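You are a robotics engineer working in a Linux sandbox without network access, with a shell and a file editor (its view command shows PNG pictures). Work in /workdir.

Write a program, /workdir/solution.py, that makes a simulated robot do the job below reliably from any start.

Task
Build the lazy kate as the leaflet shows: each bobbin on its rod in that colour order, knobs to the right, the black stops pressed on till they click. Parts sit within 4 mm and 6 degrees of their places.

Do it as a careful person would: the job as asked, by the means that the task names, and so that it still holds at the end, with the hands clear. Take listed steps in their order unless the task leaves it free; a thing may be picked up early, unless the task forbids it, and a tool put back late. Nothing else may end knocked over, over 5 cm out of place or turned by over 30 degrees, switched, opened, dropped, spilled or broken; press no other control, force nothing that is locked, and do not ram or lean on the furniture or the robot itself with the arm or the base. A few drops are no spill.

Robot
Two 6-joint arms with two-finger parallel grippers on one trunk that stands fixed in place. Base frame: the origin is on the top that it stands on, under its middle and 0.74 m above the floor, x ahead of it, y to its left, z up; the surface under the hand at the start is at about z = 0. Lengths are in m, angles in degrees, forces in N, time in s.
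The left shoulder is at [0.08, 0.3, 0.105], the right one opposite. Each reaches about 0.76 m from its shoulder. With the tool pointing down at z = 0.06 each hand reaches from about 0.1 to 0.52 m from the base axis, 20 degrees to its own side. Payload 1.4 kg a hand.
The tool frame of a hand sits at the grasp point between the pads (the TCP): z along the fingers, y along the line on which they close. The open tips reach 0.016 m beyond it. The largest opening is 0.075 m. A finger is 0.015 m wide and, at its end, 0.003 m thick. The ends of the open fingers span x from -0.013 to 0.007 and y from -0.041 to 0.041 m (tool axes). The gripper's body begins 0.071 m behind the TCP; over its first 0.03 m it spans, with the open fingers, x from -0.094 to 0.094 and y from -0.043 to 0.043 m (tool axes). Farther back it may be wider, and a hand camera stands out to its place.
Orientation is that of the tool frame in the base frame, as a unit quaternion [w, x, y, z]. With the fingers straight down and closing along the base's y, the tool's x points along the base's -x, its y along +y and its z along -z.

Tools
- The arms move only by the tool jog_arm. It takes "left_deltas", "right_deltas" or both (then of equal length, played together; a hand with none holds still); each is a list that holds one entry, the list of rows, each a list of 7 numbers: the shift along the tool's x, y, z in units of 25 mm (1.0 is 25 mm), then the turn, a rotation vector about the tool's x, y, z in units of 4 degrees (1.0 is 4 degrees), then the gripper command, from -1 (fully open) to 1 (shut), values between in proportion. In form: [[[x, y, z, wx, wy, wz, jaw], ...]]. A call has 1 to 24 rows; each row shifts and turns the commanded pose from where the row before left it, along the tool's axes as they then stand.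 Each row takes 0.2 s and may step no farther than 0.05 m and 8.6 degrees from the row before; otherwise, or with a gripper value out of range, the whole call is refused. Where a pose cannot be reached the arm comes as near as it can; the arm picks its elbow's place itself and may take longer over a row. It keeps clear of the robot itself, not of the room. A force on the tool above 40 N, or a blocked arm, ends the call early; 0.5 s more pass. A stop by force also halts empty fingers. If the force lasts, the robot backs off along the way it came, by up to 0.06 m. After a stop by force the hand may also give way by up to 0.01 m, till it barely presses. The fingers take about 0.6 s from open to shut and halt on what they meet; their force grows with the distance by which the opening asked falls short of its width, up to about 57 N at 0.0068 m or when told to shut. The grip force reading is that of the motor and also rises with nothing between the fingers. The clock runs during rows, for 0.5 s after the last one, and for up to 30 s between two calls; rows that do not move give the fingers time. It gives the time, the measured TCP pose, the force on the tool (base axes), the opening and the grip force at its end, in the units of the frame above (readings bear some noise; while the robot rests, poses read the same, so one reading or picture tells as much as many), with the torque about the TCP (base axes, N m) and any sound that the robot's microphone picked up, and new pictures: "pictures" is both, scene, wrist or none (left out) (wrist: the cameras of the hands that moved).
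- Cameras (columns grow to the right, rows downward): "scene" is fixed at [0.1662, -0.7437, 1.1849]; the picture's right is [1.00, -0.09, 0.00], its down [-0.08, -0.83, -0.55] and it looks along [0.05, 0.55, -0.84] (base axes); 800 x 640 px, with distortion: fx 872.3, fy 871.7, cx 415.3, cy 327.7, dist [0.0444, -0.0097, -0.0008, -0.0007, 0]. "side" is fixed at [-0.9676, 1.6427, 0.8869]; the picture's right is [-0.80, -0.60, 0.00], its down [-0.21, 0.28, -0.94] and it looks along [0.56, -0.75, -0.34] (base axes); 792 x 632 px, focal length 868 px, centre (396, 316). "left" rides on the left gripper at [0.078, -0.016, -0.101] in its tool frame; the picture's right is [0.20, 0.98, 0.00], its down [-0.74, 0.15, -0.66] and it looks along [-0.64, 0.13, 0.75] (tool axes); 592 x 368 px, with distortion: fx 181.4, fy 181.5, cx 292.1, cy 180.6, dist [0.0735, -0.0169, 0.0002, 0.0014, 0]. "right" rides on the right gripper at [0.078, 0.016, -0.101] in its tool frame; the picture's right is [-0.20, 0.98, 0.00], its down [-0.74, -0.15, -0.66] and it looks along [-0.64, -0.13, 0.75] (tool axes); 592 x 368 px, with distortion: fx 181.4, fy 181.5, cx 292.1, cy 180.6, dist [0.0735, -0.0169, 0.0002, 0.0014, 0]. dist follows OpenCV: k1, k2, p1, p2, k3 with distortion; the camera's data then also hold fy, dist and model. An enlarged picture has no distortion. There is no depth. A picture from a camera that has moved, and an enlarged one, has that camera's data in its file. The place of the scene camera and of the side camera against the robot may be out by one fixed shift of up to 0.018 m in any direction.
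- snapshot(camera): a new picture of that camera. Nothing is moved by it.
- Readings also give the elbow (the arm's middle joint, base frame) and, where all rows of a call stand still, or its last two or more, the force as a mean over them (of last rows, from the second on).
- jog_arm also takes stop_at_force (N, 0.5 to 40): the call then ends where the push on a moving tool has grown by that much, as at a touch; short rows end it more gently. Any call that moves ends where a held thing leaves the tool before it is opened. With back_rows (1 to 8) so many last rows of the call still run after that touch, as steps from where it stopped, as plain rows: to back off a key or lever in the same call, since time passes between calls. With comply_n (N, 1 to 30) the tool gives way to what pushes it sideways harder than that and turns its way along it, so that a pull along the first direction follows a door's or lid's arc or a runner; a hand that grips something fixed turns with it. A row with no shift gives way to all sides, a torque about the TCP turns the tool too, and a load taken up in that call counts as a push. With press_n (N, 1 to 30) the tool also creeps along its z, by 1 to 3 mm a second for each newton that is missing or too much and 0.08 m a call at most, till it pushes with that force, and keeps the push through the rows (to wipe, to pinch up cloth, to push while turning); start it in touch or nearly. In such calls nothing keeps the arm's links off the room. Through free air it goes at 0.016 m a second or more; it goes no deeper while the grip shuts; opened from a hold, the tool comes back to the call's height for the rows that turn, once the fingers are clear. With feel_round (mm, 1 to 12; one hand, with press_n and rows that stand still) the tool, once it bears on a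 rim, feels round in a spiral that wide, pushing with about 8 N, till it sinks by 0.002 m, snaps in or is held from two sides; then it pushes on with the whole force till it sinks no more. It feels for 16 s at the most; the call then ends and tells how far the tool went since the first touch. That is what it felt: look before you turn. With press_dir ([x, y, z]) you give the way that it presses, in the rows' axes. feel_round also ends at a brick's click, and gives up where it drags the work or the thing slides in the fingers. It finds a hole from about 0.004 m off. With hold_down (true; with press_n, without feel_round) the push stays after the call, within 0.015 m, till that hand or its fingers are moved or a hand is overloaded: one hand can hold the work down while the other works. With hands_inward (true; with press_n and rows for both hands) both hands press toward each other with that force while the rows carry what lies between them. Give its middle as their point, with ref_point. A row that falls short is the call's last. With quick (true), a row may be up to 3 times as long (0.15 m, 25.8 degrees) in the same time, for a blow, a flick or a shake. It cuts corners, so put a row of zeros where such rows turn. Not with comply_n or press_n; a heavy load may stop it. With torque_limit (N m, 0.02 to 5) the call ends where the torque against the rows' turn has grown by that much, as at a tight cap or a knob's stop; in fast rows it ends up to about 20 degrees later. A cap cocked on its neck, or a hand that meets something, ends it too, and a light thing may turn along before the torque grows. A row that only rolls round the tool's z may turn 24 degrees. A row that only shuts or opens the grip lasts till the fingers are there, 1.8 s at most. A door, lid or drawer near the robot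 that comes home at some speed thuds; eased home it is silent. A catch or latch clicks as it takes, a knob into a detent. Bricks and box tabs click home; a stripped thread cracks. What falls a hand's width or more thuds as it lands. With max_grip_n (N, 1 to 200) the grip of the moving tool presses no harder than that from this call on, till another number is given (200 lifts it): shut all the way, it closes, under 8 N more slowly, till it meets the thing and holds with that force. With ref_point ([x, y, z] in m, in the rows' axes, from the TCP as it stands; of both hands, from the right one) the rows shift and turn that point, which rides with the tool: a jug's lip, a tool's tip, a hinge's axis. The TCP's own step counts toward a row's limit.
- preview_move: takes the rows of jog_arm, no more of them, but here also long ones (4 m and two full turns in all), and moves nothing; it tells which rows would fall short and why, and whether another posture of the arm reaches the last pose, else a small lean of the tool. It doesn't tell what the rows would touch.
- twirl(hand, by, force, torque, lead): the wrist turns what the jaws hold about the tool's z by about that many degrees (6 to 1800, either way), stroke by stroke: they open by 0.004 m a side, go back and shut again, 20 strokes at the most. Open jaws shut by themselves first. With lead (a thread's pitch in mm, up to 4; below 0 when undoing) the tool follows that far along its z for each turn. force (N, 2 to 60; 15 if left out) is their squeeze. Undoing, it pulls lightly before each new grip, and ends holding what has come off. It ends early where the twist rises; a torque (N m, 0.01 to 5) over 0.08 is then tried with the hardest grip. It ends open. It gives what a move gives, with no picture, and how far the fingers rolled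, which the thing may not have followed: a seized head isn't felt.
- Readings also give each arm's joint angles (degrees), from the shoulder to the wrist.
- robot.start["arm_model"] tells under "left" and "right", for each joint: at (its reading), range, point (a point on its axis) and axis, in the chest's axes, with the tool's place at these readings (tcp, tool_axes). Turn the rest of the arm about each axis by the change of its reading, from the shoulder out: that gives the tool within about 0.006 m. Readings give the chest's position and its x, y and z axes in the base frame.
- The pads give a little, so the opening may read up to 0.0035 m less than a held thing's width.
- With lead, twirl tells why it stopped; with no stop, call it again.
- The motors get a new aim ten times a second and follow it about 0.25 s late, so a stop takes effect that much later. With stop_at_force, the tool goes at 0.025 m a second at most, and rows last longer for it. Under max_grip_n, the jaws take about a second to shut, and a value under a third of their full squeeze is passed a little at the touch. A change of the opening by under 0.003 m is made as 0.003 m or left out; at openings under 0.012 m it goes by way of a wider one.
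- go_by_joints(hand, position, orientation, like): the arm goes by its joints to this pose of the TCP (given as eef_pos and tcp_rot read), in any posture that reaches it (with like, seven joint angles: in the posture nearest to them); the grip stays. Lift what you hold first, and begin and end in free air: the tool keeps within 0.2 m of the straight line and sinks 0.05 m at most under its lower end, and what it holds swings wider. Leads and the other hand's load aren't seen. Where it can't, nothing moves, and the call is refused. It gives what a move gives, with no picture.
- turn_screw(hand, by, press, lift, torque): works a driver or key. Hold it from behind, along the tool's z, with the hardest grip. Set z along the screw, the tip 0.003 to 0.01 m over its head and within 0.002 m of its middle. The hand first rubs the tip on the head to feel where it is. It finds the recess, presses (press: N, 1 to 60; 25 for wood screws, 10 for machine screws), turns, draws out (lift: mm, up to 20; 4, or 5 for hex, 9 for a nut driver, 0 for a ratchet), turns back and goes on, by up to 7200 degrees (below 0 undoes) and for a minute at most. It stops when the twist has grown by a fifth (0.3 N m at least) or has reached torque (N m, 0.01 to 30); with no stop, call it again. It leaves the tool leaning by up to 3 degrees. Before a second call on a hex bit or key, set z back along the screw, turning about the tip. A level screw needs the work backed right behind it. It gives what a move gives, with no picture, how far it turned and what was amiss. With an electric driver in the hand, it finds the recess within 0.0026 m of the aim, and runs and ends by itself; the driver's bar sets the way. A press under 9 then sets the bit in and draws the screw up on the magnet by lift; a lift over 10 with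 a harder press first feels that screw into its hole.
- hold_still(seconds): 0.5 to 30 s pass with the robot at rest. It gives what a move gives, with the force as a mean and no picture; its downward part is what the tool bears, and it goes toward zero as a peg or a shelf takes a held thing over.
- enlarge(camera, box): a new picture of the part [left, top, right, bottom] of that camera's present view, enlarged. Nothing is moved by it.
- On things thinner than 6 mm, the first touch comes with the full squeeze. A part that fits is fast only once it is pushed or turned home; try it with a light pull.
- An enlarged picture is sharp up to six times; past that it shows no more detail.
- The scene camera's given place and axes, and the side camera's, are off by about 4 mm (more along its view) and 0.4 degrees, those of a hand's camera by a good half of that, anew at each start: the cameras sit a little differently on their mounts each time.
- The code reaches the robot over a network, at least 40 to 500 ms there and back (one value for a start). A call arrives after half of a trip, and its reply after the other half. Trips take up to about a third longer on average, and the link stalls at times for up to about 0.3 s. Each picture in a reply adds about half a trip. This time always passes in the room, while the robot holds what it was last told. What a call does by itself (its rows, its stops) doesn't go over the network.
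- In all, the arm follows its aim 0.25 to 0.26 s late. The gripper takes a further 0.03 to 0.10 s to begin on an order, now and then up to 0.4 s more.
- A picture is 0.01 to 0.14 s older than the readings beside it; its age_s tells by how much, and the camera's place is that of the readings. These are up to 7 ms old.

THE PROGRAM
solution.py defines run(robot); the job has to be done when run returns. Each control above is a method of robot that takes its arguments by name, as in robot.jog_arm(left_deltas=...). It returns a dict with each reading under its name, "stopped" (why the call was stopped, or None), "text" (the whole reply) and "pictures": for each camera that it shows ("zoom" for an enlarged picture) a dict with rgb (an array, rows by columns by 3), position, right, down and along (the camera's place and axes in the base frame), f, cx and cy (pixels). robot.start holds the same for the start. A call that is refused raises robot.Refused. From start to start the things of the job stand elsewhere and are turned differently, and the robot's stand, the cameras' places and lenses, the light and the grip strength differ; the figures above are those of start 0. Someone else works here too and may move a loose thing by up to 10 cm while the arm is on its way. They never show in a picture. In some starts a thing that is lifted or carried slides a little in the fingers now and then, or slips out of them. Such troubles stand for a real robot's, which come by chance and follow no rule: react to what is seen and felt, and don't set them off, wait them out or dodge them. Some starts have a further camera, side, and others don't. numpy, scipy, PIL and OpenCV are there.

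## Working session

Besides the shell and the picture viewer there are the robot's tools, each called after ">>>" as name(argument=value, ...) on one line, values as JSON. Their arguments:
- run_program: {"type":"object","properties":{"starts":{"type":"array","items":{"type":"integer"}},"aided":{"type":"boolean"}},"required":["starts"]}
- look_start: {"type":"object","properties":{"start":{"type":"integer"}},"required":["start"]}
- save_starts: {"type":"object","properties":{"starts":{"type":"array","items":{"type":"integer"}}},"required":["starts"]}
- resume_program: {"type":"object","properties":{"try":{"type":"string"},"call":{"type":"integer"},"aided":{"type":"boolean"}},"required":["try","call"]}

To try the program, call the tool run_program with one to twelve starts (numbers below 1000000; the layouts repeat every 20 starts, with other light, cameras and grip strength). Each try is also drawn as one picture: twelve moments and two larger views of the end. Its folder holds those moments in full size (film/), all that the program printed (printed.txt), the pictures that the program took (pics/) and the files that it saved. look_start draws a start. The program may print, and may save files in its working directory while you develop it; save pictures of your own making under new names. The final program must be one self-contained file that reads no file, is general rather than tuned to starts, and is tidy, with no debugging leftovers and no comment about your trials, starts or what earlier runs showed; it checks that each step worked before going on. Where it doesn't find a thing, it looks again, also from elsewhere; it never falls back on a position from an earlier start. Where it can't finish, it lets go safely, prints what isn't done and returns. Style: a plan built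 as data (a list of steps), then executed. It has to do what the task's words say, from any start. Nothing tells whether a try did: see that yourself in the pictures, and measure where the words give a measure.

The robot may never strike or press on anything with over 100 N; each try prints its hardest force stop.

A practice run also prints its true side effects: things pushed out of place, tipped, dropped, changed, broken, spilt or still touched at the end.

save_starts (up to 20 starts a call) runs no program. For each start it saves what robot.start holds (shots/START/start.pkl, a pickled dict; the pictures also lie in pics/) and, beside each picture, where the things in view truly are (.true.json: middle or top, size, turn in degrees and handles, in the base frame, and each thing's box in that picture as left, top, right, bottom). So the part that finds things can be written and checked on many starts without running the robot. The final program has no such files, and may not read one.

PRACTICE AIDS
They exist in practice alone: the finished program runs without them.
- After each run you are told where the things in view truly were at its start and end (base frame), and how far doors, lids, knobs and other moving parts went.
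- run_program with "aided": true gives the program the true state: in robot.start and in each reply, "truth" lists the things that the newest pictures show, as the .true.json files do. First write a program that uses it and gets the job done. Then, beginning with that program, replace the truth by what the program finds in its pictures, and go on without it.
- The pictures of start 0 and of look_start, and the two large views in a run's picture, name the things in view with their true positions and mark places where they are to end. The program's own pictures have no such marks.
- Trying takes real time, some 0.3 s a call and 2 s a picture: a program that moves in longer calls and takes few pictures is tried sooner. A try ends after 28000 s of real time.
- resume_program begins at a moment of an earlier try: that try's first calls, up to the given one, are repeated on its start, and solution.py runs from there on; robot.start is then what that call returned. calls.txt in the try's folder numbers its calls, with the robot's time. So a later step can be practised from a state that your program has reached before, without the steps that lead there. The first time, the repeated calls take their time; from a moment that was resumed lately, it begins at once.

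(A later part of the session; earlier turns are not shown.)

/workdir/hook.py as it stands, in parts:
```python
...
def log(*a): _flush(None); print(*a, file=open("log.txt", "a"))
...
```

>>> run_program(starts=[61,74,34,101,102,103,104,105,106,107,108,109])

```text
start 61: the program ran to its end; ended at 640 s after 434 calls; force stops 0; side effects: none; picture: runs/015_start61/film.png
truly, at the start (base frame, m): kate side board middle [0.267, 0.29, 0.039], turned -90.0 degrees; kate side board middle [0.267, 0.35, 0.039], turned -90.0 degrees; red plying bobbin middle [0.361, 0.12, 0.035], turned 0.0 degrees; bobbin rod middle [0.192, -0.358, 0.027], turned -178.0 degrees; yellow plying bobbin middle [0.181, 0.12, 0.035], turned 0.0 degrees; bobbin rod middle [0.267, -0.358, 0.027], turned -178.0 degrees; teal plying bobbin middle [0.271, 0.12, 0.035], turned 0.0 degrees; bobbin rod middle [0.342, -0.358, 0.027], turned -178.0 degrees; yarn guide post middle [0.357, 0.22, 0.054], turned -90.0 degrees; rod stop middle [0.169, 0.22, 0.019], turned 0.0 degrees; rod stop middle [0.224, 0.22, 0.019], turned 0.0 degrees; rod stop middle [0.279, 0.22, 0.019], turned 0.0 degrees; lazy kate leaflet middle [0.561, -0.104, 0.133], turned -84.0 degrees; yellow t-shirt middle [0.236, 0.53, 0.032], its own corners (two of the hem, then the upper outer ends) [[0.24, 0.451, 0.001], [0.232, 0.523, 0.001], [0.334, 0.579, 0.001], [0.159, 0.475, 0.001]], the middle of its top edge [0.258, 0.614, 0.005], 20% lying open; lazy kate base middle [0.265, -0.045, 0.018], turned -90.0 degrees; lazy kate kit board middle [0.267, -0.045, 0.014], turned -90.0 degrees
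truly, at the end (base frame, m): kate side board middle [0.276, -0.096, 0.047], turned -90.0 degrees; kate side board middle [0.277, 0.006, 0.047], turned -90.0 degrees; red plying bobbin middle [0.208, -0.045, 0.057], turned -1.0 degrees; bobbin rod middle [0.344, -0.051, 0.059], turned 180.0 degrees; yellow plying bobbin middle [0.275, -0.046, 0.057], turned -1.0 degrees; bobbin rod middle [0.276, -0.051, 0.059], turned -1.0 degrees; teal plying bobbin middle [0.344, -0.045, 0.057], turned 0.0 degrees; bobbin rod middle [0.208, -0.052, 0.059], turned 179.0 degrees; yarn guide post middle [0.157, -0.045, 0.056], turned -92.0 degrees; rod stop middle [0.209, 0.022, 0.059], turned -1.0 degrees; rod stop middle [0.276, 0.023, 0.059], turned -1.0 degrees; rod stop middle [0.344, 0.023, 0.059], turned 0.0 degrees; lazy kate base middle [0.264, -0.045, 0.018], turned -90.0 degrees; lazy kate kit board middle [0.267, -0.045, 0.014], turned -90.0 degrees; lazy kate leaflet middle [0.561, -0.104, 0.133], turned -84.0 degrees; cream napkin middle [0.277, -0.592, 0.022], its own corners [[0.358, -0.522, 0.001], [0.319, -0.643, 0.001], [0.292, -0.707, 0.001], [0.247, -0.537, 0.045]], 24% lying open
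built

start 74: the program ran to its end; ended at 676 s after 467 calls; force stops 0; side effects: none; picture: runs/015_start74/film.png
truly, at the start (base frame, m): kate side board middle [0.317, 0.24, 0.039], turned -90.0 degrees; kate side board middle [0.317, 0.3, 0.039], turned -90.0 degrees; red plying bobbin middle [0.411, 0.07, 0.035], turned 0.0 degrees; bobbin rod middle [0.242, -0.408, 0.027], turned -178.0 degrees; yellow plying bobbin middle [0.231, 0.07, 0.035], turned 0.0 degrees; bobbin rod middle [0.317, -0.408, 0.027], turned -178.0 degrees; teal plying bobbin middle [0.321, 0.07, 0.035], turned 0.0 degrees; bobbin rod middle [0.392, -0.408, 0.027], turned -178.0 degrees; yarn guide post middle [0.407, 0.17, 0.054], turned -90.0 degrees; rod stop middle [0.219, 0.17, 0.019], turned 0.0 degrees; rod stop middle [0.274, 0.17, 0.019], turned 0.0 degrees; rod stop middle [0.329, 0.17, 0.019], turned 0.0 degrees; yellow t-shirt middle [0.286, 0.48, 0.032], its own corners (two of the hem, then the upper outer ends) [[0.29, 0.401, 0.001], [0.282, 0.473, 0.001], [0.384, 0.529, 0.001], [0.209, 0.425, 0.001]], the middle of its top edge [0.308, 0.564, 0.005], 20% lying open; lazy kate leaflet middle [0.581, -0.136, 0.133], turned -89.0 degrees; lazy kate base middle [0.315, -0.095, 0.018], turned -90.0 degrees; lazy kate kit board middle [0.317, -0.095, 0.014], turned -90.0 degrees
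truly, at the end (base frame, m): kate side board middle [0.325, -0.146, 0.047], turned -90.0 degrees; kate side board middle [0.326, -0.044, 0.047], turned -90.0 degrees; red plying bobbin middle [0.257, -0.095, 0.057], turned -1.0 degrees; bobbin rod middle [0.393, -0.102, 0.059], turned 179.0 degrees; yellow plying bobbin middle [0.325, -0.096, 0.057], turned -1.0 degrees; bobbin rod middle [0.325, -0.101, 0.059], turned 179.0 degrees; teal plying bobbin middle [0.393, -0.097, 0.057], turned -1.0 degrees; bobbin rod middle [0.257, -0.1, 0.059], turned 179.0 degrees; yarn guide post middle [0.206, -0.094, 0.056], turned -92.0 degrees; rod stop middle [0.258, -0.026, 0.059], turned -1.0 degrees; rod stop middle [0.326, -0.027, 0.059], turned -1.0 degrees; rod stop middle [0.394, -0.028, 0.059], turned -1.0 degrees; lazy kate base middle [0.313, -0.094, 0.018], turned -90.0 degrees; lazy kate kit board middle [0.317, -0.095, 0.014], turned -90.0 degrees; lazy kate leaflet middle [0.581, -0.136, 0.133], turned -89.0 degrees; cream napkin middle [0.327, -0.642, 0.022], its own corners [[0.408, -0.572, 0.001], [0.369, -0.693, 0.001], [0.342, -0.757, 0.001], [0.297, -0.587, 0.045]], 24% lying open
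stand the right board in its slot: the right board didn't find its slot
built

start 34: the program ran to its end; ended at 797 s after 497 calls; force stops 0; side effects: none; picture: runs/015_start34/film.png
truly, at the start (base frame, m): kate side board middle [0.317, 0.24, 0.039], turned -90.0 degrees; kate side board middle [0.317, 0.3, 0.039], turned -90.0 degrees; red plying bobbin middle [0.411, 0.07, 0.035], turned 0.0 degrees; bobbin rod middle [0.242, -0.408, 0.027], turned -178.0 degrees; yellow plying bobbin middle [0.231, 0.07, 0.035], turned 0.0 degrees; bobbin rod middle [0.317, -0.408, 0.027], turned -178.0 degrees; teal plying bobbin middle [0.321, 0.07, 0.035], turned 0.0 degrees; bobbin rod middle [0.392, -0.408, 0.027], turned -178.0 degrees; yarn guide post middle [0.407, 0.17, 0.054], turned -90.0 degrees; rod stop middle [0.219, 0.17, 0.019], turned 0.0 degrees; rod stop middle [0.274, 0.17, 0.019], turned 0.0 degrees; rod stop middle [0.329, 0.17, 0.019], turned 0.0 degrees; yellow t-shirt middle [0.286, 0.48, 0.032], its own corners (two of the hem, then the upper outer ends) [[0.29, 0.401, 0.001], [0.282, 0.473, 0.001], [0.384, 0.529, 0.001], [0.209, 0.425, 0.001]], the middle of its top edge [0.308, 0.564, 0.005], 20% lying open; lazy kate leaflet middle [0.581, -0.136, 0.133], turned -89.0 degrees; lazy kate base middle [0.315, -0.095, 0.018], turned -90.0 degrees; lazy kate kit board middle [0.317, -0.095, 0.014], turned -90.0 degrees
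truly, at the end (base frame, m): kate side board middle [0.327, -0.145, 0.047], turned -90.0 degrees; kate side board middle [0.327, -0.043, 0.047], turned -90.0 degrees; red plying bobbin middle [0.259, -0.095, 0.057], turned 0.0 degrees; bobbin rod middle [0.395, -0.098, 0.059], turned -180.0 degrees; yellow plying bobbin middle [0.327, -0.093, 0.057], turned 0.0 degrees; bobbin rod middle [0.327, -0.098, 0.059], turned -180.0 degrees; teal plying bobbin middle [0.395, -0.093, 0.057], turned 0.0 degrees; bobbin rod middle [0.259, -0.1, 0.059], turned 180.0 degrees; yarn guide post middle [0.208, -0.094, 0.056], turned -87.0 degrees; rod stop middle [0.259, -0.026, 0.059], turned 0.0 degrees; rod stop middle [0.327, -0.024, 0.059], turned 0.0 degrees; rod stop middle [0.395, -0.024, 0.059], turned 0.0 degrees; lazy kate base middle [0.315, -0.094, 0.018], turned -90.0 degrees; lazy kate kit board middle [0.317, -0.095, 0.014], turned -90.0 degrees; lazy kate leaflet middle [0.581, -0.136, 0.133], turned -89.0 degrees; cream napkin middle [0.327, -0.642, 0.022], its own corners [[0.408, -0.572, 0.001], [0.369, -0.693, 0.001], [0.342, -0.757, 0.001], [0.297, -0.587, 0.045]], 24% lying open
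look the kate over: the post isn't seen in its place
look the kate over: the post isn't seen in its place
look the kate over: the post isn't seen in its place
look the kate over: the post isn't seen in its place
look the kate over: the post isn't seen in its place
NOT DONE from look the kate over

start 101: the program ran to its end; ended at 273 s after 167 calls; force stops 0; side effects: none; picture: runs/015_start101/film.png
truly, at the start (base frame, m): kate side board middle [0.267, 0.29, 0.039], turned -90.0 degrees; kate side board middle [0.267, 0.35, 0.039], turned -90.0 degrees; red plying bobbin middle [0.361, 0.12, 0.035], turned 0.0 degrees; bobbin rod middle [0.192, -0.358, 0.027], turned -178.0 degrees; yellow plying bobbin middle [0.181, 0.12, 0.035], turned 0.0 degrees; bobbin rod middle [0.267, -0.358, 0.027], turned -178.0 degrees; teal plying bobbin middle [0.271, 0.12, 0.035], turned 0.0 degrees; bobbin rod middle [0.342, -0.358, 0.027], turned -178.0 degrees; yarn guide post middle [0.357, 0.22, 0.054], turned -90.0 degrees; rod stop middle [0.169, 0.22, 0.019], turned 0.0 degrees; rod stop middle [0.224, 0.22, 0.019], turned 0.0 degrees; rod stop middle [0.279, 0.22, 0.019], turned 0.0 degrees; lazy kate leaflet middle [0.561, -0.104, 0.133], turned -84.0 degrees; yellow t-shirt middle [0.236, 0.53, 0.032], its own corners (two of the hem, then the upper outer ends) [[0.24, 0.451, 0.001], [0.232, 0.523, 0.001], [0.334, 0.579, 0.001], [0.159, 0.475, 0.001]], the middle of its top edge [0.258, 0.614, 0.005], 20% lying open; lazy kate base middle [0.265, -0.045, 0.018], turned -90.0 degrees; lazy kate kit board middle [0.267, -0.045, 0.014], turned -90.0 degrees
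truly, at the end (base frame, m): kate side board middle [0.276, -0.096, 0.047], turned -90.0 degrees; kate side board middle [0.276, 0.006, 0.047], turned -90.0 degrees; red plying bobbin middle [0.361, 0.12, 0.035], turned 0.0 degrees; bobbin rod middle [0.344, -0.05, 0.059], turned -180.0 degrees; yellow plying bobbin middle [0.181, 0.12, 0.035], turned 0.0 degrees; bobbin rod middle [0.265, -0.357, 0.027], turned 179.0 degrees; teal plying bobbin middle [0.344, -0.045, 0.057], turned 0.0 degrees; bobbin rod middle [0.34, -0.357, 0.027], turned 179.0 degrees; yarn guide post middle [0.357, 0.22, 0.054], turned -90.0 degrees; rod stop middle [0.169, 0.22, 0.019], turned 1.0 degrees; rod stop middle [0.224, 0.22, 0.019], turned 1.0 degrees; rod stop middle [0.279, 0.22, 0.019], turned 1.0 degrees; lazy kate base middle [0.265, -0.045, 0.018], turned -90.0 degrees; lazy kate kit board middle [0.267, -0.045, 0.014], turned -90.0 degrees; lazy kate leaflet middle [0.561, -0.104, 0.133], turned -84.0 degrees; cream napkin middle [0.277, -0.592, 0.022], its own corners [[0.358, -0.522, 0.001], [0.319, -0.643, 0.001], [0.292, -0.707, 0.001], [0.247, -0.537, 0.045]], 24% lying open
push the far rod home: the teal bobbin isn't seen in its place
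push the far rod home: the teal bobbin isn't seen in its place
push the far rod home: the teal bobbin isn't seen in its place
push the far rod home: the teal bobbin isn't seen in its place
push the far rod home: the teal bobbin isn't seen in its place
NOT DONE from push the far rod home

start 102: the program ran to its end; ended at 788 s after 450 calls; force stops 0; side effects: none; picture: runs/015_start102/film.png
truly, at the start (base frame, m): kate side board middle [0.317, 0.34, 0.039], turned -90.0 degrees; kate side board middle [0.317, 0.4, 0.039], turned -90.0 degrees; red plying bobbin middle [0.411, 0.17, 0.035], turned 0.0 degrees; bobbin rod middle [0.242, -0.308, 0.027], turned -178.0 degrees; yellow plying bobbin middle [0.231, 0.17, 0.035], turned 0.0 degrees; bobbin rod middle [0.317, -0.308, 0.027], turned -178.0 degrees; teal plying bobbin middle [0.321, 0.17, 0.035], turned 0.0 degrees; bobbin rod middle [0.392, -0.308, 0.027], turned -178.0 degrees; yarn guide post middle [0.407, 0.27, 0.054], turned -90.0 degrees; rod stop middle [0.219, 0.27, 0.019], turned 0.0 degrees; rod stop middle [0.274, 0.27, 0.019], turned 0.0 degrees; rod stop middle [0.329, 0.27, 0.019], turned 0.0 degrees; cream napkin middle [0.327, -0.542, 0.022], its own corners [[0.408, -0.472, 0.001], [0.369, -0.593, 0.001], [0.342, -0.657, 0.001], [0.297, -0.487, 0.045]], 24% lying open; yellow t-shirt middle [0.286, 0.58, 0.032], its own corners (two of the hem, then the upper outer ends) [[0.29, 0.501, 0.001], [0.282, 0.573, 0.001], [0.384, 0.629, 0.001], [0.209, 0.525, 0.001]], the middle of its top edge [0.308, 0.664, 0.005], 20% lying open; lazy kate base middle [0.315, 0.005, 0.018], turned -90.0 degrees; lazy kate kit board middle [0.317, 0.005, 0.014], turned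 -90.0 degrees
truly, at the end (base frame, m): kate side board middle [0.326, -0.045, 0.047], turned -90.0 degrees; kate side board middle [0.326, 0.057, 0.047], turned -90.0 degrees; red plying bobbin middle [0.258, 0.008, 0.057], turned 0.0 degrees; bobbin rod middle [0.394, 0.0, 0.059], turned -180.0 degrees; yellow plying bobbin middle [0.326, 0.008, 0.057], turned 0.0 degrees; bobbin rod middle [0.326, 0.001, 0.059], turned -180.0 degrees; teal plying bobbin middle [0.394, 0.006, 0.057], turned 0.0 degrees; bobbin rod middle [0.258, 0.001, 0.059], turned -180.0 degrees; yarn guide post middle [0.208, 0.005, 0.056], turned -91.0 degrees; rod stop middle [0.258, 0.075, 0.059], turned 0.0 degrees; rod stop middle [0.326, 0.075, 0.059], turned 0.0 degrees; rod stop middle [0.394, 0.074, 0.059], turned 0.0 degrees; lazy kate base middle [0.315, 0.006, 0.018], turned -90.0 degrees; lazy kate kit board middle [0.317, 0.005, 0.014], turned -90.0 degrees; lazy kate leaflet middle [0.616, -0.02, 0.133], turned -91.0 degrees; cream napkin middle [0.327, -0.542, 0.022], its own corners [[0.408, -0.472, 0.001], [0.369, -0.593, 0.001], [0.342, -0.657, 0.001], [0.297, -0.487, 0.045]], 24% lying open
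built

start 103: the program ran to its end; ended at 754 s after 445 calls; force stops 0; side effects: none; picture: runs/015_start103/film.png
truly, at the start (base frame, m): kate side board middle [0.267, 0.29, 0.039], turned -90.0 degrees; kate side board middle [0.267, 0.35, 0.039], turned -90.0 degrees; red plying bobbin middle [0.361, 0.12, 0.035], turned 0.0 degrees; bobbin rod middle [0.192, -0.358, 0.027], turned -178.0 degrees; yellow plying bobbin middle [0.181, 0.12, 0.035], turned 0.0 degrees; bobbin rod middle [0.267, -0.358, 0.027], turned -178.0 degrees; teal plying bobbin middle [0.271, 0.12, 0.035], turned 0.0 degrees; bobbin rod middle [0.342, -0.358, 0.027], turned -178.0 degrees; yarn guide post middle [0.357, 0.22, 0.054], turned -90.0 degrees; rod stop middle [0.169, 0.22, 0.019], turned 0.0 degrees; rod stop middle [0.224, 0.22, 0.019], turned 0.0 degrees; rod stop middle [0.279, 0.22, 0.019], turned 0.0 degrees; lazy kate leaflet middle [0.545, -0.043, 0.133], turned -94.0 degrees; yellow t-shirt middle [0.236, 0.53, 0.032], its own corners (two of the hem, then the upper outer ends) [[0.24, 0.451, 0.001], [0.232, 0.523, 0.001], [0.334, 0.579, 0.001], [0.159, 0.475, 0.001]], the middle of its top edge [0.258, 0.614, 0.005], 20% lying open; lazy kate base middle [0.265, -0.045, 0.018], turned -90.0 degrees; lazy kate kit board middle [0.267, -0.045, 0.014], turned -90.0 degrees
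truly, at the end (base frame, m): kate side board middle [0.276, -0.095, 0.047], turned -90.0 degrees; kate side board middle [0.276, 0.006, 0.047], turned -90.0 degrees; red plying bobbin middle [0.208, -0.043, 0.057], turned 0.0 degrees; bobbin rod middle [0.344, -0.05, 0.059], turned 180.0 degrees; yellow plying bobbin middle [0.276, -0.044, 0.057], turned 0.0 degrees; bobbin rod middle [0.276, -0.05, 0.059], turned 180.0 degrees; teal plying bobbin middle [0.344, -0.044, 0.057], turned -1.0 degrees; bobbin rod middle [0.208, -0.049, 0.059], turned 180.0 degrees; yarn guide post middle [0.157, -0.044, 0.056], turned -88.0 degrees; rod stop middle [0.208, 0.025, 0.059], turned 0.0 degrees; rod stop middle [0.276, 0.024, 0.059], turned 0.0 degrees; rod stop middle [0.344, 0.024, 0.059], turned 0.0 degrees; lazy kate base middle [0.264, -0.045, 0.018], turned -90.0 degrees; lazy kate kit board middle [0.267, -0.045, 0.014], turned -90.0 degrees; lazy kate leaflet middle [0.545, -0.043, 0.133], turned -94.0 degrees; cream napkin middle [0.277, -0.592, 0.022], its own corners [[0.358, -0.522, 0.001], [0.319, -0.643, 0.001], [0.292, -0.707, 0.001], [0.247, -0.537, 0.045]], 24% lying open
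built

start 104: the program ran to its end; ended at 691 s after 480 calls; force stops 0; side effects: none; picture: runs/015_start104/film.png
truly, at the start (base frame, m): kate side board middle [0.317, 0.34, 0.039], turned -90.0 degrees; kate side board middle [0.317, 0.4, 0.039], turned -90.0 degrees; red plying bobbin middle [0.411, 0.17, 0.035], turned 0.0 degrees; bobbin rod middle [0.242, -0.308, 0.027], turned -178.0 degrees; yellow plying bobbin middle [0.231, 0.17, 0.035], turned 0.0 degrees; bobbin rod middle [0.317, -0.308, 0.027], turned -178.0 degrees; teal plying bobbin middle [0.321, 0.17, 0.035], turned 0.0 degrees; bobbin rod middle [0.392, -0.308, 0.027], turned -178.0 degrees; yarn guide post middle [0.407, 0.27, 0.054], turned -90.0 degrees; rod stop middle [0.219, 0.27, 0.019], turned 0.0 degrees; rod stop middle [0.274, 0.27, 0.019], turned 0.0 degrees; rod stop middle [0.329, 0.27, 0.019], turned 0.0 degrees; cream napkin middle [0.327, -0.542, 0.022], its own corners [[0.408, -0.472, 0.001], [0.369, -0.593, 0.001], [0.342, -0.657, 0.001], [0.297, -0.487, 0.045]], 24% lying open; yellow t-shirt middle [0.286, 0.58, 0.032], its own corners (two of the hem, then the upper outer ends) [[0.29, 0.501, 0.001], [0.282, 0.573, 0.001], [0.384, 0.629, 0.001], [0.209, 0.525, 0.001]], the middle of its top edge [0.308, 0.664, 0.005], 20% lying open; lazy kate base middle [0.315, 0.005, 0.018], turned -90.0 degrees; lazy kate kit board middle [0.317, 0.005, 0.014], turned -90.0 degrees
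truly, at the end (base frame, m): kate side board middle [0.326, -0.046, 0.047], turned -90.0 degrees; kate side board middle [0.327, 0.057, 0.047], turned -90.0 degrees; red plying bobbin middle [0.258, 0.006, 0.057], turned -1.0 degrees; bobbin rod middle [0.394, 0.0, 0.059], turned 180.0 degrees; yellow plying bobbin middle [0.326, 0.006, 0.057], turned -1.0 degrees; bobbin rod middle [0.326, 0.0, 0.059], turned 180.0 degrees; teal plying bobbin middle [0.394, 0.006, 0.057], turned 0.0 degrees; bobbin rod middle [0.258, 0.0, 0.059], turned 179.0 degrees; yarn guide post middle [0.208, 0.005, 0.056], turned -91.0 degrees; rod stop middle [0.259, 0.074, 0.059], turned -1.0 degrees; rod stop middle [0.326, 0.074, 0.059], turned 0.0 degrees; rod stop middle [0.395, 0.074, 0.059], turned 0.0 degrees; lazy kate base middle [0.314, 0.005, 0.018], turned -90.0 degrees; lazy kate kit board middle [0.317, 0.005, 0.014], turned -90.0 degrees; lazy kate leaflet middle [0.596, 0.006, 0.133], turned -87.0 degrees; cream napkin middle [0.327, -0.542, 0.022], its own corners [[0.408, -0.472, 0.001], [0.369, -0.593, 0.001], [0.342, -0.657, 0.001], [0.297, -0.487, 0.045]], 24% lying open
start the far rod: the far rod didn't enter the right board
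start the far rod: the far rod didn't enter the right board
built

start 105: the program ran to its end; ended at 762 s after 413 calls; force stops 0; side effects: none; picture: runs/015_start105/film.png
truly, at the start (base frame, m): kate side board middle [0.317, 0.34, 0.039], turned -90.0 degrees; kate side board middle [0.317, 0.4, 0.039], turned -90.0 degrees; red plying bobbin middle [0.411, 0.17, 0.035], turned 0.0 degrees; bobbin rod middle [0.242, -0.308, 0.027], turned -178.0 degrees; yellow plying bobbin middle [0.231, 0.17, 0.035], turned 0.0 degrees; bobbin rod middle [0.317, -0.308, 0.027], turned -178.0 degrees; teal plying bobbin middle [0.321, 0.17, 0.035], turned 0.0 degrees; bobbin rod middle [0.392, -0.308, 0.027], turned -178.0 degrees; yarn guide post middle [0.407, 0.27, 0.054], turned -90.0 degrees; rod stop middle [0.219, 0.27, 0.019], turned 0.0 degrees; rod stop middle [0.274, 0.27, 0.019], turned 0.0 degrees; rod stop middle [0.329, 0.27, 0.019], turned 0.0 degrees; cream napkin middle [0.327, -0.542, 0.022], its own corners [[0.408, -0.472, 0.001], [0.369, -0.593, 0.001], [0.342, -0.657, 0.001], [0.297, -0.487, 0.045]], 24% lying open; yellow t-shirt middle [0.286, 0.58, 0.032], its own corners (two of the hem, then the upper outer ends) [[0.29, 0.501, 0.001], [0.282, 0.573, 0.001], [0.384, 0.629, 0.001], [0.209, 0.525, 0.001]], the middle of its top edge [0.308, 0.664, 0.005], 20% lying open; lazy kate base middle [0.315, 0.005, 0.018], turned -90.0 degrees; lazy kate kit board middle [0.317, 0.005, 0.014], turned -90.0 degrees
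truly, at the end (base frame, m): kate side board middle [0.327, -0.046, 0.047], turned -90.0 degrees; kate side board middle [0.326, 0.056, 0.047], turned -90.0 degrees; red plying bobbin middle [0.258, 0.007, 0.057], turned 0.0 degrees; bobbin rod middle [0.395, 0.001, 0.059], turned -179.0 degrees; yellow plying bobbin middle [0.327, 0.005, 0.057], turned 0.0 degrees; bobbin rod middle [0.327, -0.001, 0.059], turned -180.0 degrees; teal plying bobbin middle [0.394, 0.006, 0.057], turned 1.0 degrees; bobbin rod middle [0.258, 0.0, 0.059], turned -180.0 degrees; yarn guide post middle [0.208, 0.005, 0.056], turned -90.0 degrees; rod stop middle [0.258, 0.074, 0.059], turned 0.0 degrees; rod stop middle [0.327, 0.073, 0.059], turned 0.0 degrees; rod stop middle [0.394, 0.075, 0.059], turned 1.0 degrees; lazy kate base middle [0.315, 0.005, 0.018], turned -90.0 degrees; lazy kate kit board middle [0.317, 0.005, 0.014], turned -90.0 degrees; warp beam middle [0.347, -0.189, -0.203], turned -90.0 degrees; cloth beam middle [0.347, -0.266, -0.203], turned -90.0 degrees
built

start 106: the program ran to its end; ended at 671 s after 432 calls; force stops 0; side effects: none; picture: runs/015_start106/film.png
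truly, at the start (base frame, m): kate side board middle [0.267, 0.29, 0.039], turned -90.0 degrees; kate side board middle [0.267, 0.35, 0.039], turned -90.0 degrees; red plying bobbin middle [0.361, 0.12, 0.035], turned 0.0 degrees; bobbin rod middle [0.192, -0.358, 0.027], turned -178.0 degrees; yellow plying bobbin middle [0.181, 0.12, 0.035], turned 0.0 degrees; bobbin rod middle [0.267, -0.358, 0.027], turned -178.0 degrees; teal plying bobbin middle [0.271, 0.12, 0.035], turned 0.0 degrees; bobbin rod middle [0.342, -0.358, 0.027], turned -178.0 degrees; yarn guide post middle [0.357, 0.22, 0.054], turned -90.0 degrees; rod stop middle [0.169, 0.22, 0.019], turned 0.0 degrees; rod stop middle [0.224, 0.22, 0.019], turned 0.0 degrees; rod stop middle [0.279, 0.22, 0.019], turned 0.0 degrees; lazy kate leaflet middle [0.535, -0.134, 0.133], turned -92.0 degrees; yellow t-shirt middle [0.236, 0.53, 0.032], its own corners (two of the hem, then the upper outer ends) [[0.24, 0.451, 0.001], [0.232, 0.523, 0.001], [0.334, 0.579, 0.001], [0.159, 0.475, 0.001]], the middle of its top edge [0.258, 0.614, 0.005], 20% lying open; lazy kate base middle [0.265, -0.045, 0.018], turned -90.0 degrees; lazy kate kit board middle [0.267, -0.045, 0.014], turned -90.0 degrees
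truly, at the end (base frame, m): kate side board middle [0.275, -0.095, 0.047], turned -90.0 degrees; kate side board middle [0.277, 0.007, 0.047], turned -90.0 degrees; red plying bobbin middle [0.208, -0.042, 0.057], turned 0.0 degrees; bobbin rod middle [0.344, -0.052, 0.059], turned -1.0 degrees; yellow plying bobbin middle [0.276, -0.044, 0.057], turned -1.0 degrees; bobbin rod middle [0.275, -0.051, 0.059], turned 179.0 degrees; teal plying bobbin middle [0.344, -0.046, 0.057], turned -1.0 degrees; bobbin rod middle [0.208, -0.049, 0.059], turned 179.0 degrees; yarn guide post middle [0.157, -0.044, 0.056], turned -90.0 degrees; rod stop middle [0.209, 0.025, 0.059], turned -1.0 degrees; rod stop middle [0.276, 0.023, 0.059], turned -1.0 degrees; rod stop middle [0.345, 0.022, 0.059], turned -1.0 degrees; lazy kate base middle [0.264, -0.045, 0.018], turned -90.0 degrees; lazy kate kit board middle [0.267, -0.045, 0.014], turned -90.0 degrees; lazy kate leaflet middle [0.535, -0.134, 0.133], turned -92.0 degrees; cream napkin middle [0.277, -0.592, 0.022], its own corners [[0.358, -0.522, 0.001], [0.319, -0.643, 0.001], [0.292, -0.707, 0.001], [0.247, -0.537, 0.045]], 24% lying open
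built

start 107: the program ran to its end; ended at 702 s after 445 calls; force stops 0; side effects: none; picture: runs/015_start107/film.png
truly, at the start (base frame, m): kate side board middle [0.317, 0.34, 0.039], turned -90.0 degrees; kate side board middle [0.317, 0.4, 0.039], turned -90.0 degrees; red plying bobbin middle [0.411, 0.17, 0.035], turned 0.0 degrees; bobbin rod middle [0.242, -0.308, 0.027], turned -178.0 degrees; yellow plying bobbin middle [0.231, 0.17, 0.035], turned 0.0 degrees; bobbin rod middle [0.317, -0.308, 0.027], turned -178.0 degrees; teal plying bobbin middle [0.321, 0.17, 0.035], turned 0.0 degrees; bobbin rod middle [0.392, -0.308, 0.027], turned -178.0 degrees; yarn guide post middle [0.407, 0.27, 0.054], turned -90.0 degrees; rod stop middle [0.219, 0.27, 0.019], turned 0.0 degrees; rod stop middle [0.274, 0.27, 0.019], turned 0.0 degrees; rod stop middle [0.329, 0.27, 0.019], turned 0.0 degrees; cream napkin middle [0.327, -0.542, 0.022], its own corners [[0.408, -0.472, 0.001], [0.369, -0.593, 0.001], [0.342, -0.657, 0.001], [0.297, -0.487, 0.045]], 24% lying open; lazy kate leaflet middle [0.595, -0.071, 0.133], turned -91.0 degrees; yellow t-shirt middle [0.286, 0.58, 0.032], its own corners (two of the hem, then the upper outer ends) [[0.29, 0.501, 0.001], [0.282, 0.573, 0.001], [0.384, 0.629, 0.001], [0.209, 0.525, 0.001]], the middle of its top edge [0.308, 0.664, 0.005], 20% lying open; lazy kate base middle [0.315, 0.005, 0.018], turned -90.0 degrees
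truly, at the end (base frame, m): kate side board middle [0.326, -0.045, 0.047], turned -90.0 degrees; kate side board middle [0.326, 0.057, 0.047], turned -90.0 degrees; red plying bobbin middle [0.258, 0.007, 0.057], turned 0.0 degrees; bobbin rod middle [0.394, -0.001, 0.059], turned -180.0 degrees; yellow plying bobbin middle [0.327, 0.006, 0.057], turned 0.0 degrees; bobbin rod middle [0.326, -0.001, 0.059], turned -180.0 degrees; teal plying bobbin middle [0.394, 0.005, 0.057], turned 0.0 degrees; bobbin rod middle [0.258, 0.0, 0.059], turned -180.0 degrees; yarn guide post middle [0.208, 0.005, 0.056], turned -91.0 degrees; rod stop middle [0.258, 0.074, 0.059], turned 0.0 degrees; rod stop middle [0.326, 0.073, 0.059], turned 0.0 degrees; rod stop middle [0.393, 0.073, 0.059], turned 0.0 degrees; lazy kate base middle [0.314, 0.006, 0.018], turned -90.0 degrees; lazy kate kit board middle [0.317, 0.005, 0.014], turned -90.0 degrees; lazy kate leaflet middle [0.595, -0.071, 0.133], turned -91.0 degrees; cream napkin middle [0.327, -0.542, 0.022], its own corners [[0.408, -0.472, 0.001], [0.369, -0.593, 0.001], [0.342, -0.657, 0.001], [0.297, -0.487, 0.045]], 24% lying open
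start the far rod: the far rod didn't enter the right board
start the far rod: the far rod didn't enter the right board
start the far rod: the far rod didn't enter the right board
built

start 108: the program ran to its end; ended at 765 s after 428 calls; force stops 0; side effects: none; picture: runs/015_start108/film.png
truly, at the start (base frame, m): kate side board middle [0.317, 0.34, 0.039], turned -90.0 degrees; kate side board middle [0.317, 0.4, 0.039], turned -90.0 degrees; red plying bobbin middle [0.411, 0.17, 0.035], turned 0.0 degrees; bobbin rod middle [0.242, -0.308, 0.027], turned -178.0 degrees; yellow plying bobbin middle [0.231, 0.17, 0.035], turned 0.0 degrees; bobbin rod middle [0.317, -0.308, 0.027], turned -178.0 degrees; teal plying bobbin middle [0.321, 0.17, 0.035], turned 0.0 degrees; bobbin rod middle [0.392, -0.308, 0.027], turned -178.0 degrees; yarn guide post middle [0.407, 0.27, 0.054], turned -90.0 degrees; rod stop middle [0.219, 0.27, 0.019], turned 0.0 degrees; rod stop middle [0.274, 0.27, 0.019], turned 0.0 degrees; rod stop middle [0.329, 0.27, 0.019], turned 0.0 degrees; cream napkin middle [0.327, -0.542, 0.022], its own corners [[0.408, -0.472, 0.001], [0.369, -0.593, 0.001], [0.342, -0.657, 0.001], [0.297, -0.487, 0.045]], 24% lying open; yellow t-shirt middle [0.286, 0.58, 0.032], its own corners (two of the hem, then the upper outer ends) [[0.29, 0.501, 0.001], [0.282, 0.573, 0.001], [0.384, 0.629, 0.001], [0.209, 0.525, 0.001]], the middle of its top edge [0.308, 0.664, 0.005], 20% lying open; lazy kate base middle [0.315, 0.005, 0.018], turned -90.0 degrees; lazy kate kit board middle [0.317, 0.005, 0.014], turned -90.0 degrees
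truly, at the end (base frame, m): kate side board middle [0.327, -0.045, 0.047], turned -90.0 degrees; kate side board middle [0.327, 0.056, 0.047], turned -90.0 degrees; red plying bobbin middle [0.259, 0.007, 0.057], turned 0.0 degrees; bobbin rod middle [0.394, 0.0, 0.059], turned -180.0 degrees; yellow plying bobbin middle [0.327, 0.006, 0.057], turned 0.0 degrees; bobbin rod middle [0.327, 0.0, 0.059], turned 180.0 degrees; teal plying bobbin middle [0.394, 0.006, 0.057], turned 0.0 degrees; bobbin rod middle [0.259, 0.001, 0.059], turned -180.0 degrees; yarn guide post middle [0.208, 0.005, 0.056], turned -88.0 degrees; rod stop middle [0.259, 0.075, 0.059], turned 0.0 degrees; rod stop middle [0.327, 0.074, 0.059], turned 0.0 degrees; rod stop middle [0.394, 0.074, 0.059], turned 0.0 degrees; lazy kate base middle [0.315, 0.005, 0.018], turned -90.0 degrees; lazy kate kit board middle [0.317, 0.005, 0.014], turned -90.0 degrees; lazy kate leaflet middle [0.598, -0.033, 0.133], turned -84.0 degrees; cream napkin middle [0.327, -0.542, 0.022], its own corners [[0.408, -0.472, 0.001], [0.369, -0.593, 0.001], [0.342, -0.657, 0.001], [0.297, -0.487, 0.045]], 24% lying open
built

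start 109: the program ran to its end; ended at 905 s after 528 calls; force stops 0; side effects: none; picture: runs/015_start109/film.png
truly, at the start (base frame, m): kate side board middle [0.317, 0.44, 0.039], turned -90.0 degrees; kate side board middle [0.317, 0.5, 0.039], turned -90.0 degrees; red plying bobbin middle [0.411, 0.27, 0.035], turned 0.0 degrees; bobbin rod middle [0.242, -0.208, 0.027], turned -178.0 degrees; yellow plying bobbin middle [0.231, 0.27, 0.035], turned 0.0 degrees; bobbin rod middle [0.317, -0.208, 0.027], turned -178.0 degrees; teal plying bobbin middle [0.321, 0.27, 0.035], turned 0.0 degrees; bobbin rod middle [0.392, -0.208, 0.027], turned -178.0 degrees; yarn guide post middle [0.407, 0.37, 0.054], turned -90.0 degrees; rod stop middle [0.219, 0.37, 0.019], turned 0.0 degrees; rod stop middle [0.274, 0.37, 0.019], turned 0.0 degrees; rod stop middle [0.329, 0.37, 0.019], turned 0.0 degrees; cream napkin middle [0.327, -0.442, 0.022], its own corners [[0.408, -0.372, 0.001], [0.369, -0.493, 0.001], [0.342, -0.557, 0.001], [0.297, -0.387, 0.045]], 24% lying open; lazy kate base middle [0.315, 0.105, 0.018], turned -90.0 degrees; lazy kate kit board middle [0.317, 0.105, 0.014], turned -90.0 degrees; lazy kate leaflet middle [0.615, 0.065, 0.133], turned -101.0 degrees
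truly, at the end (base frame, m): kate side board middle [0.326, 0.054, 0.047], turned -90.0 degrees; kate side board middle [0.327, 0.156, 0.047], turned -90.0 degrees; red plying bobbin middle [0.258, 0.107, 0.057], turned 0.0 degrees; bobbin rod middle [0.394, 0.101, 0.059], turned 180.0 degrees; yellow plying bobbin middle [0.326, 0.105, 0.057], turned 0.0 degrees; bobbin rod middle [0.326, 0.099, 0.059], turned 180.0 degrees; teal plying bobbin middle [0.394, 0.106, 0.057], turned 0.0 degrees; bobbin rod middle [0.258, 0.1, 0.059], turned 180.0 degrees; yarn guide post middle [0.208, 0.105, 0.056], turned -88.0 degrees; rod stop middle [0.258, 0.174, 0.059], turned 180.0 degrees; rod stop middle [0.326, 0.173, 0.059], turned 0.0 degrees; rod stop middle [0.394, 0.175, 0.059], turned 0.0 degrees; lazy kate base middle [0.315, 0.105, 0.018], turned -90.0 degrees; lazy kate kit board middle [0.317, 0.105, 0.014], turned -90.0 degrees; lazy kate leaflet middle [0.615, 0.065, 0.133], turned -101.0 degrees; cream napkin middle [0.327, -0.442, 0.022], its own corners [[0.408, -0.372, 0.001], [0.369, -0.493, 0.001], [0.342, -0.557, 0.001], [0.297, -0.387, 0.045]], 24% lying open
start the far rod: the far rod didn't enter the right board
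start the far rod: the far rod didn't enter the right board
thread the red bobbin: the near rod didn't enter the red bobbin
thread the red bobbin: the near rod didn't enter the red bobbin
built
```

```bash
cd /workdir; grep -h "^check teal" runs/015_start101/log.txt | head -3; grep -h "^check post" runs/015_start34/log.txt; for r in 104 107 109; do echo == $r; grep -E "^(started|REFIT|SETBACK|threaded|line up far rod)" runs/015_start$r/log.txt | cut -c1-170 | head -24; done
```

```text
check teal bobbin [ 0.4 -1.2 -0.4 -0.2 -0.   0.4] [(40, 53), (54, 74), (88, 95)]
check teal bobbin [-0.7  4.6 -1.  -0.9 -0.   0.2] [(34, 40), (96, 113)]
check teal bobbin [-0.8  4.7 -1.  -1.  -0.   0.3] [(31, 38), (97, 114)]
check post [ 0.2 -0.2  1.9 -0.1  1.  -1.4] [(33, 80), (16, 66)]
check post [ 0.6 -0.3  1.  -1.2 -0.  -0.4] [(62, 85), (50, 91)]
check post [ 0.6 -0.5  1.  -1.4 -0.  -0.4] [(0, 0), (0, 0), (3, 58)]
check post [ 0.6 -0.6  1.  -1.4 -0.  -0.4] [(0, 0), (0, 0), (2, 58)]
check post [ 0.6 -0.6  1.  -1.4 -0.  -0.4] [(0, 0), (0, 0), (1, 59)]
check post [ 0.6 -0.6  1.  -1.4 -0.  -0.4] [(0, 0), (0, 0), (2, 59)]
check post [ 0.6 -0.6  1.  -1.4 -0.  -0.4] [(0, 0), (0, 0), (2, 58)]
== 104
line up far rod [1.2 0.1] [1.  0.2] [(126, 155), (74, 89)]
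started [ -2.5 -54.2  -3.1] [  -2.5 -126.2   -0.7   -1.     0.    -0. ] [(125, 150), (74, 90)]
SETBACK start the far rod the far rod didn't enter the right board
line up far rod [2.  0.3] [0.3 0.4] [(113, 155), (77, 92)]
started [ -0.5 -54.5  -3.1] [  -1.  -126.4   -0.6   -1.     0.    -0.2] [(132, 151), (75, 90)]
SETBACK start the far rod the far rod didn't enter the right board
line up far rod [2.9 0.3] [0.5 0.3] [(124, 153), (75, 92)]
started [  0.9 -47.    2.2] [   1.8 -119.     0.8    0.6    0.     0.4] [(114, 149), (80, 96)]
threaded 5 [0.2 4.1 0.5] [  0.1 -67.9   0.3   0.1  -0.   -0. ] [ 0.2  1.  -0.2  0.3  0.   0.2] [(0, 0), (78, 94), (0, 0)]
line up far rod [5.4 1.1] [0.7 0.3] [(0, 0), (65, 71)]
line up far rod [1.5 0.3] [0.8 0.2] [(0, 0), (56, 64)]
started [ -0.6 -48.8  -0.3] [   0.1 -120.8   -0.7    0.2    0.     0.3] [(120, 151), (76, 90)]
threaded 15 [-0.2 13.2  1.1] [ -0.6 -58.8   0.5   0.3  -0.   -0.2] [-0.2 -0.5 -0.   0.4  0.   0. ] [(0, 0), (85, 96), (0, 0)]
started [ -1.1 -48.8   0.9] [  -0.1 -120.8    0.8    0.     0.     0.4] [(91, 153), (67, 80)]
threaded 20 [ 0.5 18.6 -0.4] [  0.1 -53.4  -0.5   0.   -0.   -0.2] [-0.1  0.8 -1.4 -0.2 -0.   0.1] [(0, 0), (74, 91), (1, 19)]
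== 107
line up far rod [1.7 0.3] [0.7 0.2] [(131, 153), (73, 90)]
started [  1.9 -54.7  -3.9] [   0.8 -126.7   -0.3   -1.5    0.    -0.4] [(127, 149), (69, 88)]
SETBACK start the far rod the far rod didn't enter the right board
line up far rod [3.3 0.3] [2.2 0.4] [(116, 153), (74, 92)]
line up far rod [2.6 0.3] [0.5 0.3] [(124, 152), (72, 93)]
started [ -0.6 -54.6  -3.2] [  -0.9 -126.5    0.3   -1.4    0.    -0.1] [(125, 149), (75, 90)]
SETBACK start the far rod the far rod didn't enter the right board
line up far rod [3.  0.3] [0.8 0.2] [(134, 152), (72, 89)]
started [  0.6 -54.7  -2.9] [  -0.1 -126.6   -0.7   -0.9    0.    -0.3] [(124, 148), (69, 88)]
SETBACK start the far rod the far rod didn't enter the right board
line up far rod [1.7 0.1] [0.9 0.1] [(120, 155), (73, 90)]
started [ -0.6 -46.3   2.4] [  -0.6 -118.3    0.5    0.8   -0.    -0. ] [(113, 149), (76, 96)]
threaded 5 [ 0.3  1.9 -1.1] [  0.1 -70.1  -0.5  -0.3   0.   -0.1] [-0.4  0.9 -1.1 -0.  -0.   0.1] [(0, 0), (78, 96), (0, 0)]
line up far rod [2.8 0.8] [1.4 0.3] [(0, 0), (63, 68)]
started [ -0.5 -47.8   1.3] [   0.5 -119.8   -0.5    0.7    0.     0.4] [(132, 150), (68, 92)]
threaded 10 [-0.5  9.8  0.3] [ -1.  -62.2  -0.4   0.3  -0.   -0.2] [ 0.4 -0.6 -0.7  0.2  0.   0.1] [(0, 0), (84, 96), (0, 0)]
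REFIT near rod [(95, 153), (61, 79)] [(127, 153), (56, 79)] [ 0.   0.1  0.   0.2 -0.   0.1]
started [ -1.  -47.4   1.4] [  -1.1 -119.4   -0.     0.6   -0.    -0. ] [(115, 150), (63, 83)]
threaded 10 [-3.1 10.  -0.1] [ -0.5 -62.   -0.9   0.3   0.    1. ] [ 0.2 -0.6  0.4  0.3 -0.  -0.1] [(0, 0), (76, 96), (0, 0)]
REFIT left board [(79, 113), (23, 53), (0, 0)] [(95, 115), (37, 52)] [-0.8  0.1  0.1 -0.7 -0.2 -0. ]
REFIT yellow bobbin [(56, 125), (93, 137), (0, 0)] [(95, 126), (112, 137)] [ 0.4 -1.  -0.1  0.3 -0.   0.5]
== 109
line up far rod [3.6 0.3] [0.8 0.3] [(126, 156), (76, 100)]
started [ -0.7 -54.6  -4.2] [  -1.8 -126.6   -1.1   -1.2    0.    -0.4] [(124, 151), (72, 92)]
SETBACK start the far rod the far rod didn't enter the right board
line up far rod [2.5 0.6] [0.6 0.2] [(123, 154), (71, 94)]
started [  1.  -54.6  -3.8] [  -0.5 -126.5   -0.7   -1.3    0.    -0.6] [(126, 154), (70, 95)]
SETBACK start the far rod the far rod didn't enter the right board
REFIT far rod [(49, 79), (33, 45)] [(69, 78), (31, 43)] [ 0.1  0.4 -0.2 -1.3 -0.  -0.3]
line up far rod [3.6 0.4] [1.9 0.4] [(134, 156), (78, 97)]
line up far rod [1.5 0.5] [0.9 0. ] [(123, 155), (76, 98)]
started [ -1.1 -48.    1.3] [  -0.5 -120.     0.8    0.2    0.     0.3] [(123, 153), (80, 105)]
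threaded 15 [-0.5 15.8  1.2] [ -1.  -56.2   1.2   0.   -0.   -0.2] [ 0.4 -0.3 -0.1  0.1 -0.  -0. ] [(0, 0), (62, 84), (39, 60)]
line up far rod [3.  1.7] [1.  0.4] [(0, 1), (55, 66)]
started [ -0.5 -48.4   0.7] [  -0.4 -120.3   -0.6    0.5    0.     0.1] [(107, 154), (62, 91)]
threaded 10 [-3.1  8.8  1.5] [ -0.9 -63.2   0.3   0.5   0.    0.9] [-0.7 -0.7 -0.6 -0.   0.  -0. ] [(0, 0), (84, 100), (43, 62)]
started [ -2.  -48.8   1.3] [  -1.3 -120.8    0.3    0.4    0.     0.3] [(107, 152), (49, 82)]
REFIT near rod [(0, 0), (56, 84), (48, 85)] [(57, 85), (80, 83)] [-0.3 -1.4  1.2  0.9  0.1  0.3]
SETBACK thread the red bobbin the near rod didn't enter the red bobbin
REFIT near rod [(50, 80), (26, 45)] [(68, 79), (30, 43)] [ 0.4  1.  -0.8 -1.6 -0.1 -0.7]
started [ -1.3 -46.6   1.9] [  -1.2 -118.6    1.2    0.3    0.     0. ] [(109, 151), (54, 81)]
REFIT near rod [(0, 0), (59, 83), (52, 84)] [(56, 87), (80, 84)] [-0.3 -1.5  1.2  0.7  0.1  0.2]
SETBACK thread the red bobbin the near rod didn't enter the red bobbin
REFIT near rod [(49, 79), (27, 46)] [(68, 82), (31, 43)] [ 0.4  1.  -0.7 -1.4 -0.1 -0.7]
started [ -1.3 -48.4   1.4] [  -0.8 -120.4    0.8    0.2    0.     0.2] [(112, 150), (52, 81)]
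threaded 15 [-2.3 12.9  1.3] [ -1.1 -59.1   1.3  -0.   -0.    0.5] [ 0.5  0.  -0.1  0.  -0.  -0. ] [(0, 0), (77, 96), (26, 49)]
```

```bash
cd /workdir && cat > shares.py <<'E'
import re,glob,sys,collections,numpy as np
D=collections.defaultdict(list)
for f in sorted(sum((glob.glob(f'runs/{a}*/log.txt') for a in sys.argv[1:]),[])):
    step=0
    for l in open(f):
        if l.startswith('=== check'): step=int(l.split()[3])+1
        m=re.match(r'(approach|check|line up|started|on tip|threaded|second hole)( [a-z ]+?)? ?[\[\d].*?(\[\(.*\)\])\s*$',l) or re.match(r'(approach)( [a-z ]+?) (\[\(.*\)\])',l)
        if m:
            c=eval(m.group(3)); least=max([15]+[.25*t for _,t in c]); s=[a/b for a,b in c if b>=least]
            kind=(m.group(2) or '').split()[-1:] 
            D[(m.group(1),*kind,'boards' if step<3 else 'rods' if step<12 else 'stops' if step<15 else 'post' if step==15 else 'final')].append((max(s,default=np.nan),min(s,default=np.nan),f.split('/')[1][9:]))
for k,v in sorted(D.items()):
    a=np.array([x[:2] for x in v]); o=np.argsort(a[:,0])[:3]
    print(k,len(v),'nan',np.isnan(a[:,0]).sum(),'best-view: med %.2f low'%np.nanmedian(a[:,0]),[('%.2f'%v[i][0],v[i][2]) for i in o],'worst-view: med %.2f min %.2f'%(np.nanmedian(a[:,1]),np.nanmin(a[:,1])))
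E
python3 shares.py 015 2>/dev/null; grep -h "^kit" runs/015*/log.txt | cut -c1-120
```

```text
('approach', 'board', 'boards') 24 nan 0 best-view: med 0.85 low [('0.79', '34'), ('0.83', '108'), ('0.83', '107')] worst-view: med 0.83 min 0.76
('approach', 'bobbin', 'rods') 36 nan 0 best-view: med 0.87 low [('0.75', '109'), ('0.77', '109'), ('0.78', '109')] worst-view: med 0.84 min 0.73
('approach', 'post', 'post') 11 nan 0 best-view: med 0.86 low [('0.75', '107'), ('0.77', '109'), ('0.79', '34')] worst-view: med 0.82 min 0.73
('approach', 'rod', 'rods') 34 nan 0 best-view: med 0.92 low [('0.86', '109'), ('0.87', '109'), ('0.87', '105')] worst-view: med 0.86 min 0.77
('approach', 'rod', 'stops') 33 nan 0 best-view: med 0.89 low [('0.79', '103'), ('0.80', '103'), ('0.81', '106')] worst-view: med 0.84 min 0.68
('approach', 'stop', 'stops') 33 nan 0 best-view: med 0.83 low [('0.74', '74'), ('0.75', '34'), ('0.76', '104')] worst-view: med 0.82 min 0.67
('check', 'base', 'final') 15 nan 0 best-view: med 0.94 low [('0.91', '105'), ('0.92', '34'), ('0.92', '74')] worst-view: med 0.85 min 0.73
('check', 'board', 'boards') 48 nan 0 best-view: med 0.88 low [('0.69', '108'), ('0.74', '74'), ('0.74', '105')] worst-view: med 0.50 min 0.39
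('check', 'board', 'final') 30 nan 0 best-view: med 0.94 low [('0.80', '103'), ('0.83', '107'), ('0.83', '61')] worst-view: med 0.81 min 0.37
('check', 'bobbin', 'final') 45 nan 0 best-view: med 0.89 low [('0.68', '108'), ('0.78', '103'), ('0.78', '108')] worst-view: med 0.75 min 0.00
('check', 'bobbin', 'rods') 72 nan 0 best-view: med 0.89 low [('0.59', '106'), ('0.67', '106'), ('0.68', '104')] worst-view: med 0.72 min 0.10
('check', 'post', 'final') 15 nan 4 best-view: med 0.68 low [('0.02', '34'), ('0.03', '34'), ('0.03', '34')] worst-view: med 0.68 min 0.02
('check', 'post', 'post') 22 nan 0 best-view: med 0.69 low [('0.39', '102'), ('0.41', '34'), ('0.51', '74')] worst-view: med 0.52 min 0.24
('check', 'rod', 'final') 45 nan 0 best-view: med 0.87 low [('0.76', '104'), ('0.77', '102'), ('0.78', '104')] worst-view: med 0.80 min 0.52
('check', 'rod', 'rods') 38 nan 0 best-view: med 0.78 low [('0.50', '34'), ('0.52', '34'), ('0.56', '106')] worst-view: med 0.78 min 0.50
('check', 'rod', 'stops') 33 nan 0 best-view: med 0.88 low [('0.76', '106'), ('0.80', '103'), ('0.80', '104')] worst-view: med 0.88 min 0.76
('check', 'stop', 'final') 45 nan 0 best-view: med 0.88 low [('0.69', '107'), ('0.74', '34'), ('0.75', '34')] worst-view: med 0.74 min 0.53
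('check', 'stop', 'stops') 33 nan 0 best-view: med 0.83 low [('0.70', '106'), ('0.72', '74'), ('0.74', '102')] worst-view: med 0.83 min 0.70
('line up', 'board', 'boards') 34 nan 0 best-view: med 0.89 low [('0.71', '104'), ('0.77', '108'), ('0.80', '101')] worst-view: med 0.60 min 0.48
('line up', 'bobbin', 'rods') 93 nan 0 best-view: med 0.84 low [('0.51', '106'), ('0.57', '108'), ('0.57', '102')] worst-view: med 0.66 min 0.00
('line up', 'post', 'post') 25 nan 0 best-view: med 0.65 low [('0.45', '102'), ('0.48', '102'), ('0.51', '102')] worst-view: med 0.44 min 0.29
('line up', 'rod', 'rods') 98 nan 0 best-view: med 0.85 low [('0.67', '109'), ('0.68', '109'), ('0.69', '109')] worst-view: med 0.81 min 0.58
('line up', 'stop', 'stops') 40 nan 0 best-view: med 0.83 low [('0.62', '34'), ('0.72', '105'), ('0.73', '102')] worst-view: med 0.83 min 0.62
('on tip', 'stops') 33 nan 0 best-view: med 0.73 low [('0.55', '34'), ('0.59', '102'), ('0.61', '106')] worst-view: med 0.73 min 0.55
('second hole', 'rods') 34 nan 0 best-view: med 0.77 low [('0.70', '61'), ('0.70', '106'), ('0.73', '109')] worst-view: med 0.77 min 0.70
('started', 'rods') 43 nan 0 best-view: med 0.84 low [('0.69', '109'), ('0.70', '109'), ('0.71', '102')] worst-view: med 0.81 min 0.59
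('threaded', 'rods') 34 nan 0 best-view: med 0.83 low [('0.74', '109'), ('0.74', '103'), ('0.74', '34')] worst-view: med 0.80 min 0.53
kit scene [[(402, 444)], [(172, 225)], [(54, 65)], [(53, 63)], [(57, 70)]]
kit scene [[(397, 408)], [(76, 97)], [(44, 56)], [(50, 56)], [(32, 54)]]
kit scene [[(337, 388)], [(128, 156)], [(43, 52)], [(53, 56)], [(43, 52)]]
kit scene [[(345, 377)], [(179, 216)], [(49, 59)], [(56, 63)], [(51, 57)]]
kit scene [[(362, 392)], [(50, 103)], [(50, 61)], [(38, 49)], [(57, 64)]]
kit scene [[(381, 404)], [(71, 93)], [(44, 54)], [(50, 54)], [(48, 53)]]
kit scene [[(444, 464)], [(48, 82)], [(28, 34)], [(5, 5)], [(16, 20)]]
kit scene [[(385, 402)], [(152, 159)], [(50, 59)], [(54, 58)], [(47, 52)]]
kit scene [[(358, 408)], [(196, 233)], [(54, 63)], [(58, 64)], [(47, 61)]]
kit scene [[(442, 481)], [(74, 119)], [(48, 62)], [(47, 59)], [(58, 67)]]
kit scene [[(418, 448)], [(135, 166)], [(40, 54)], [(48, 55)], [(39, 55)]]
kit scene [[(448, 498)], [(111, 156)], [(54, 63)], [(48, 60)], [(53, 68)]]
```

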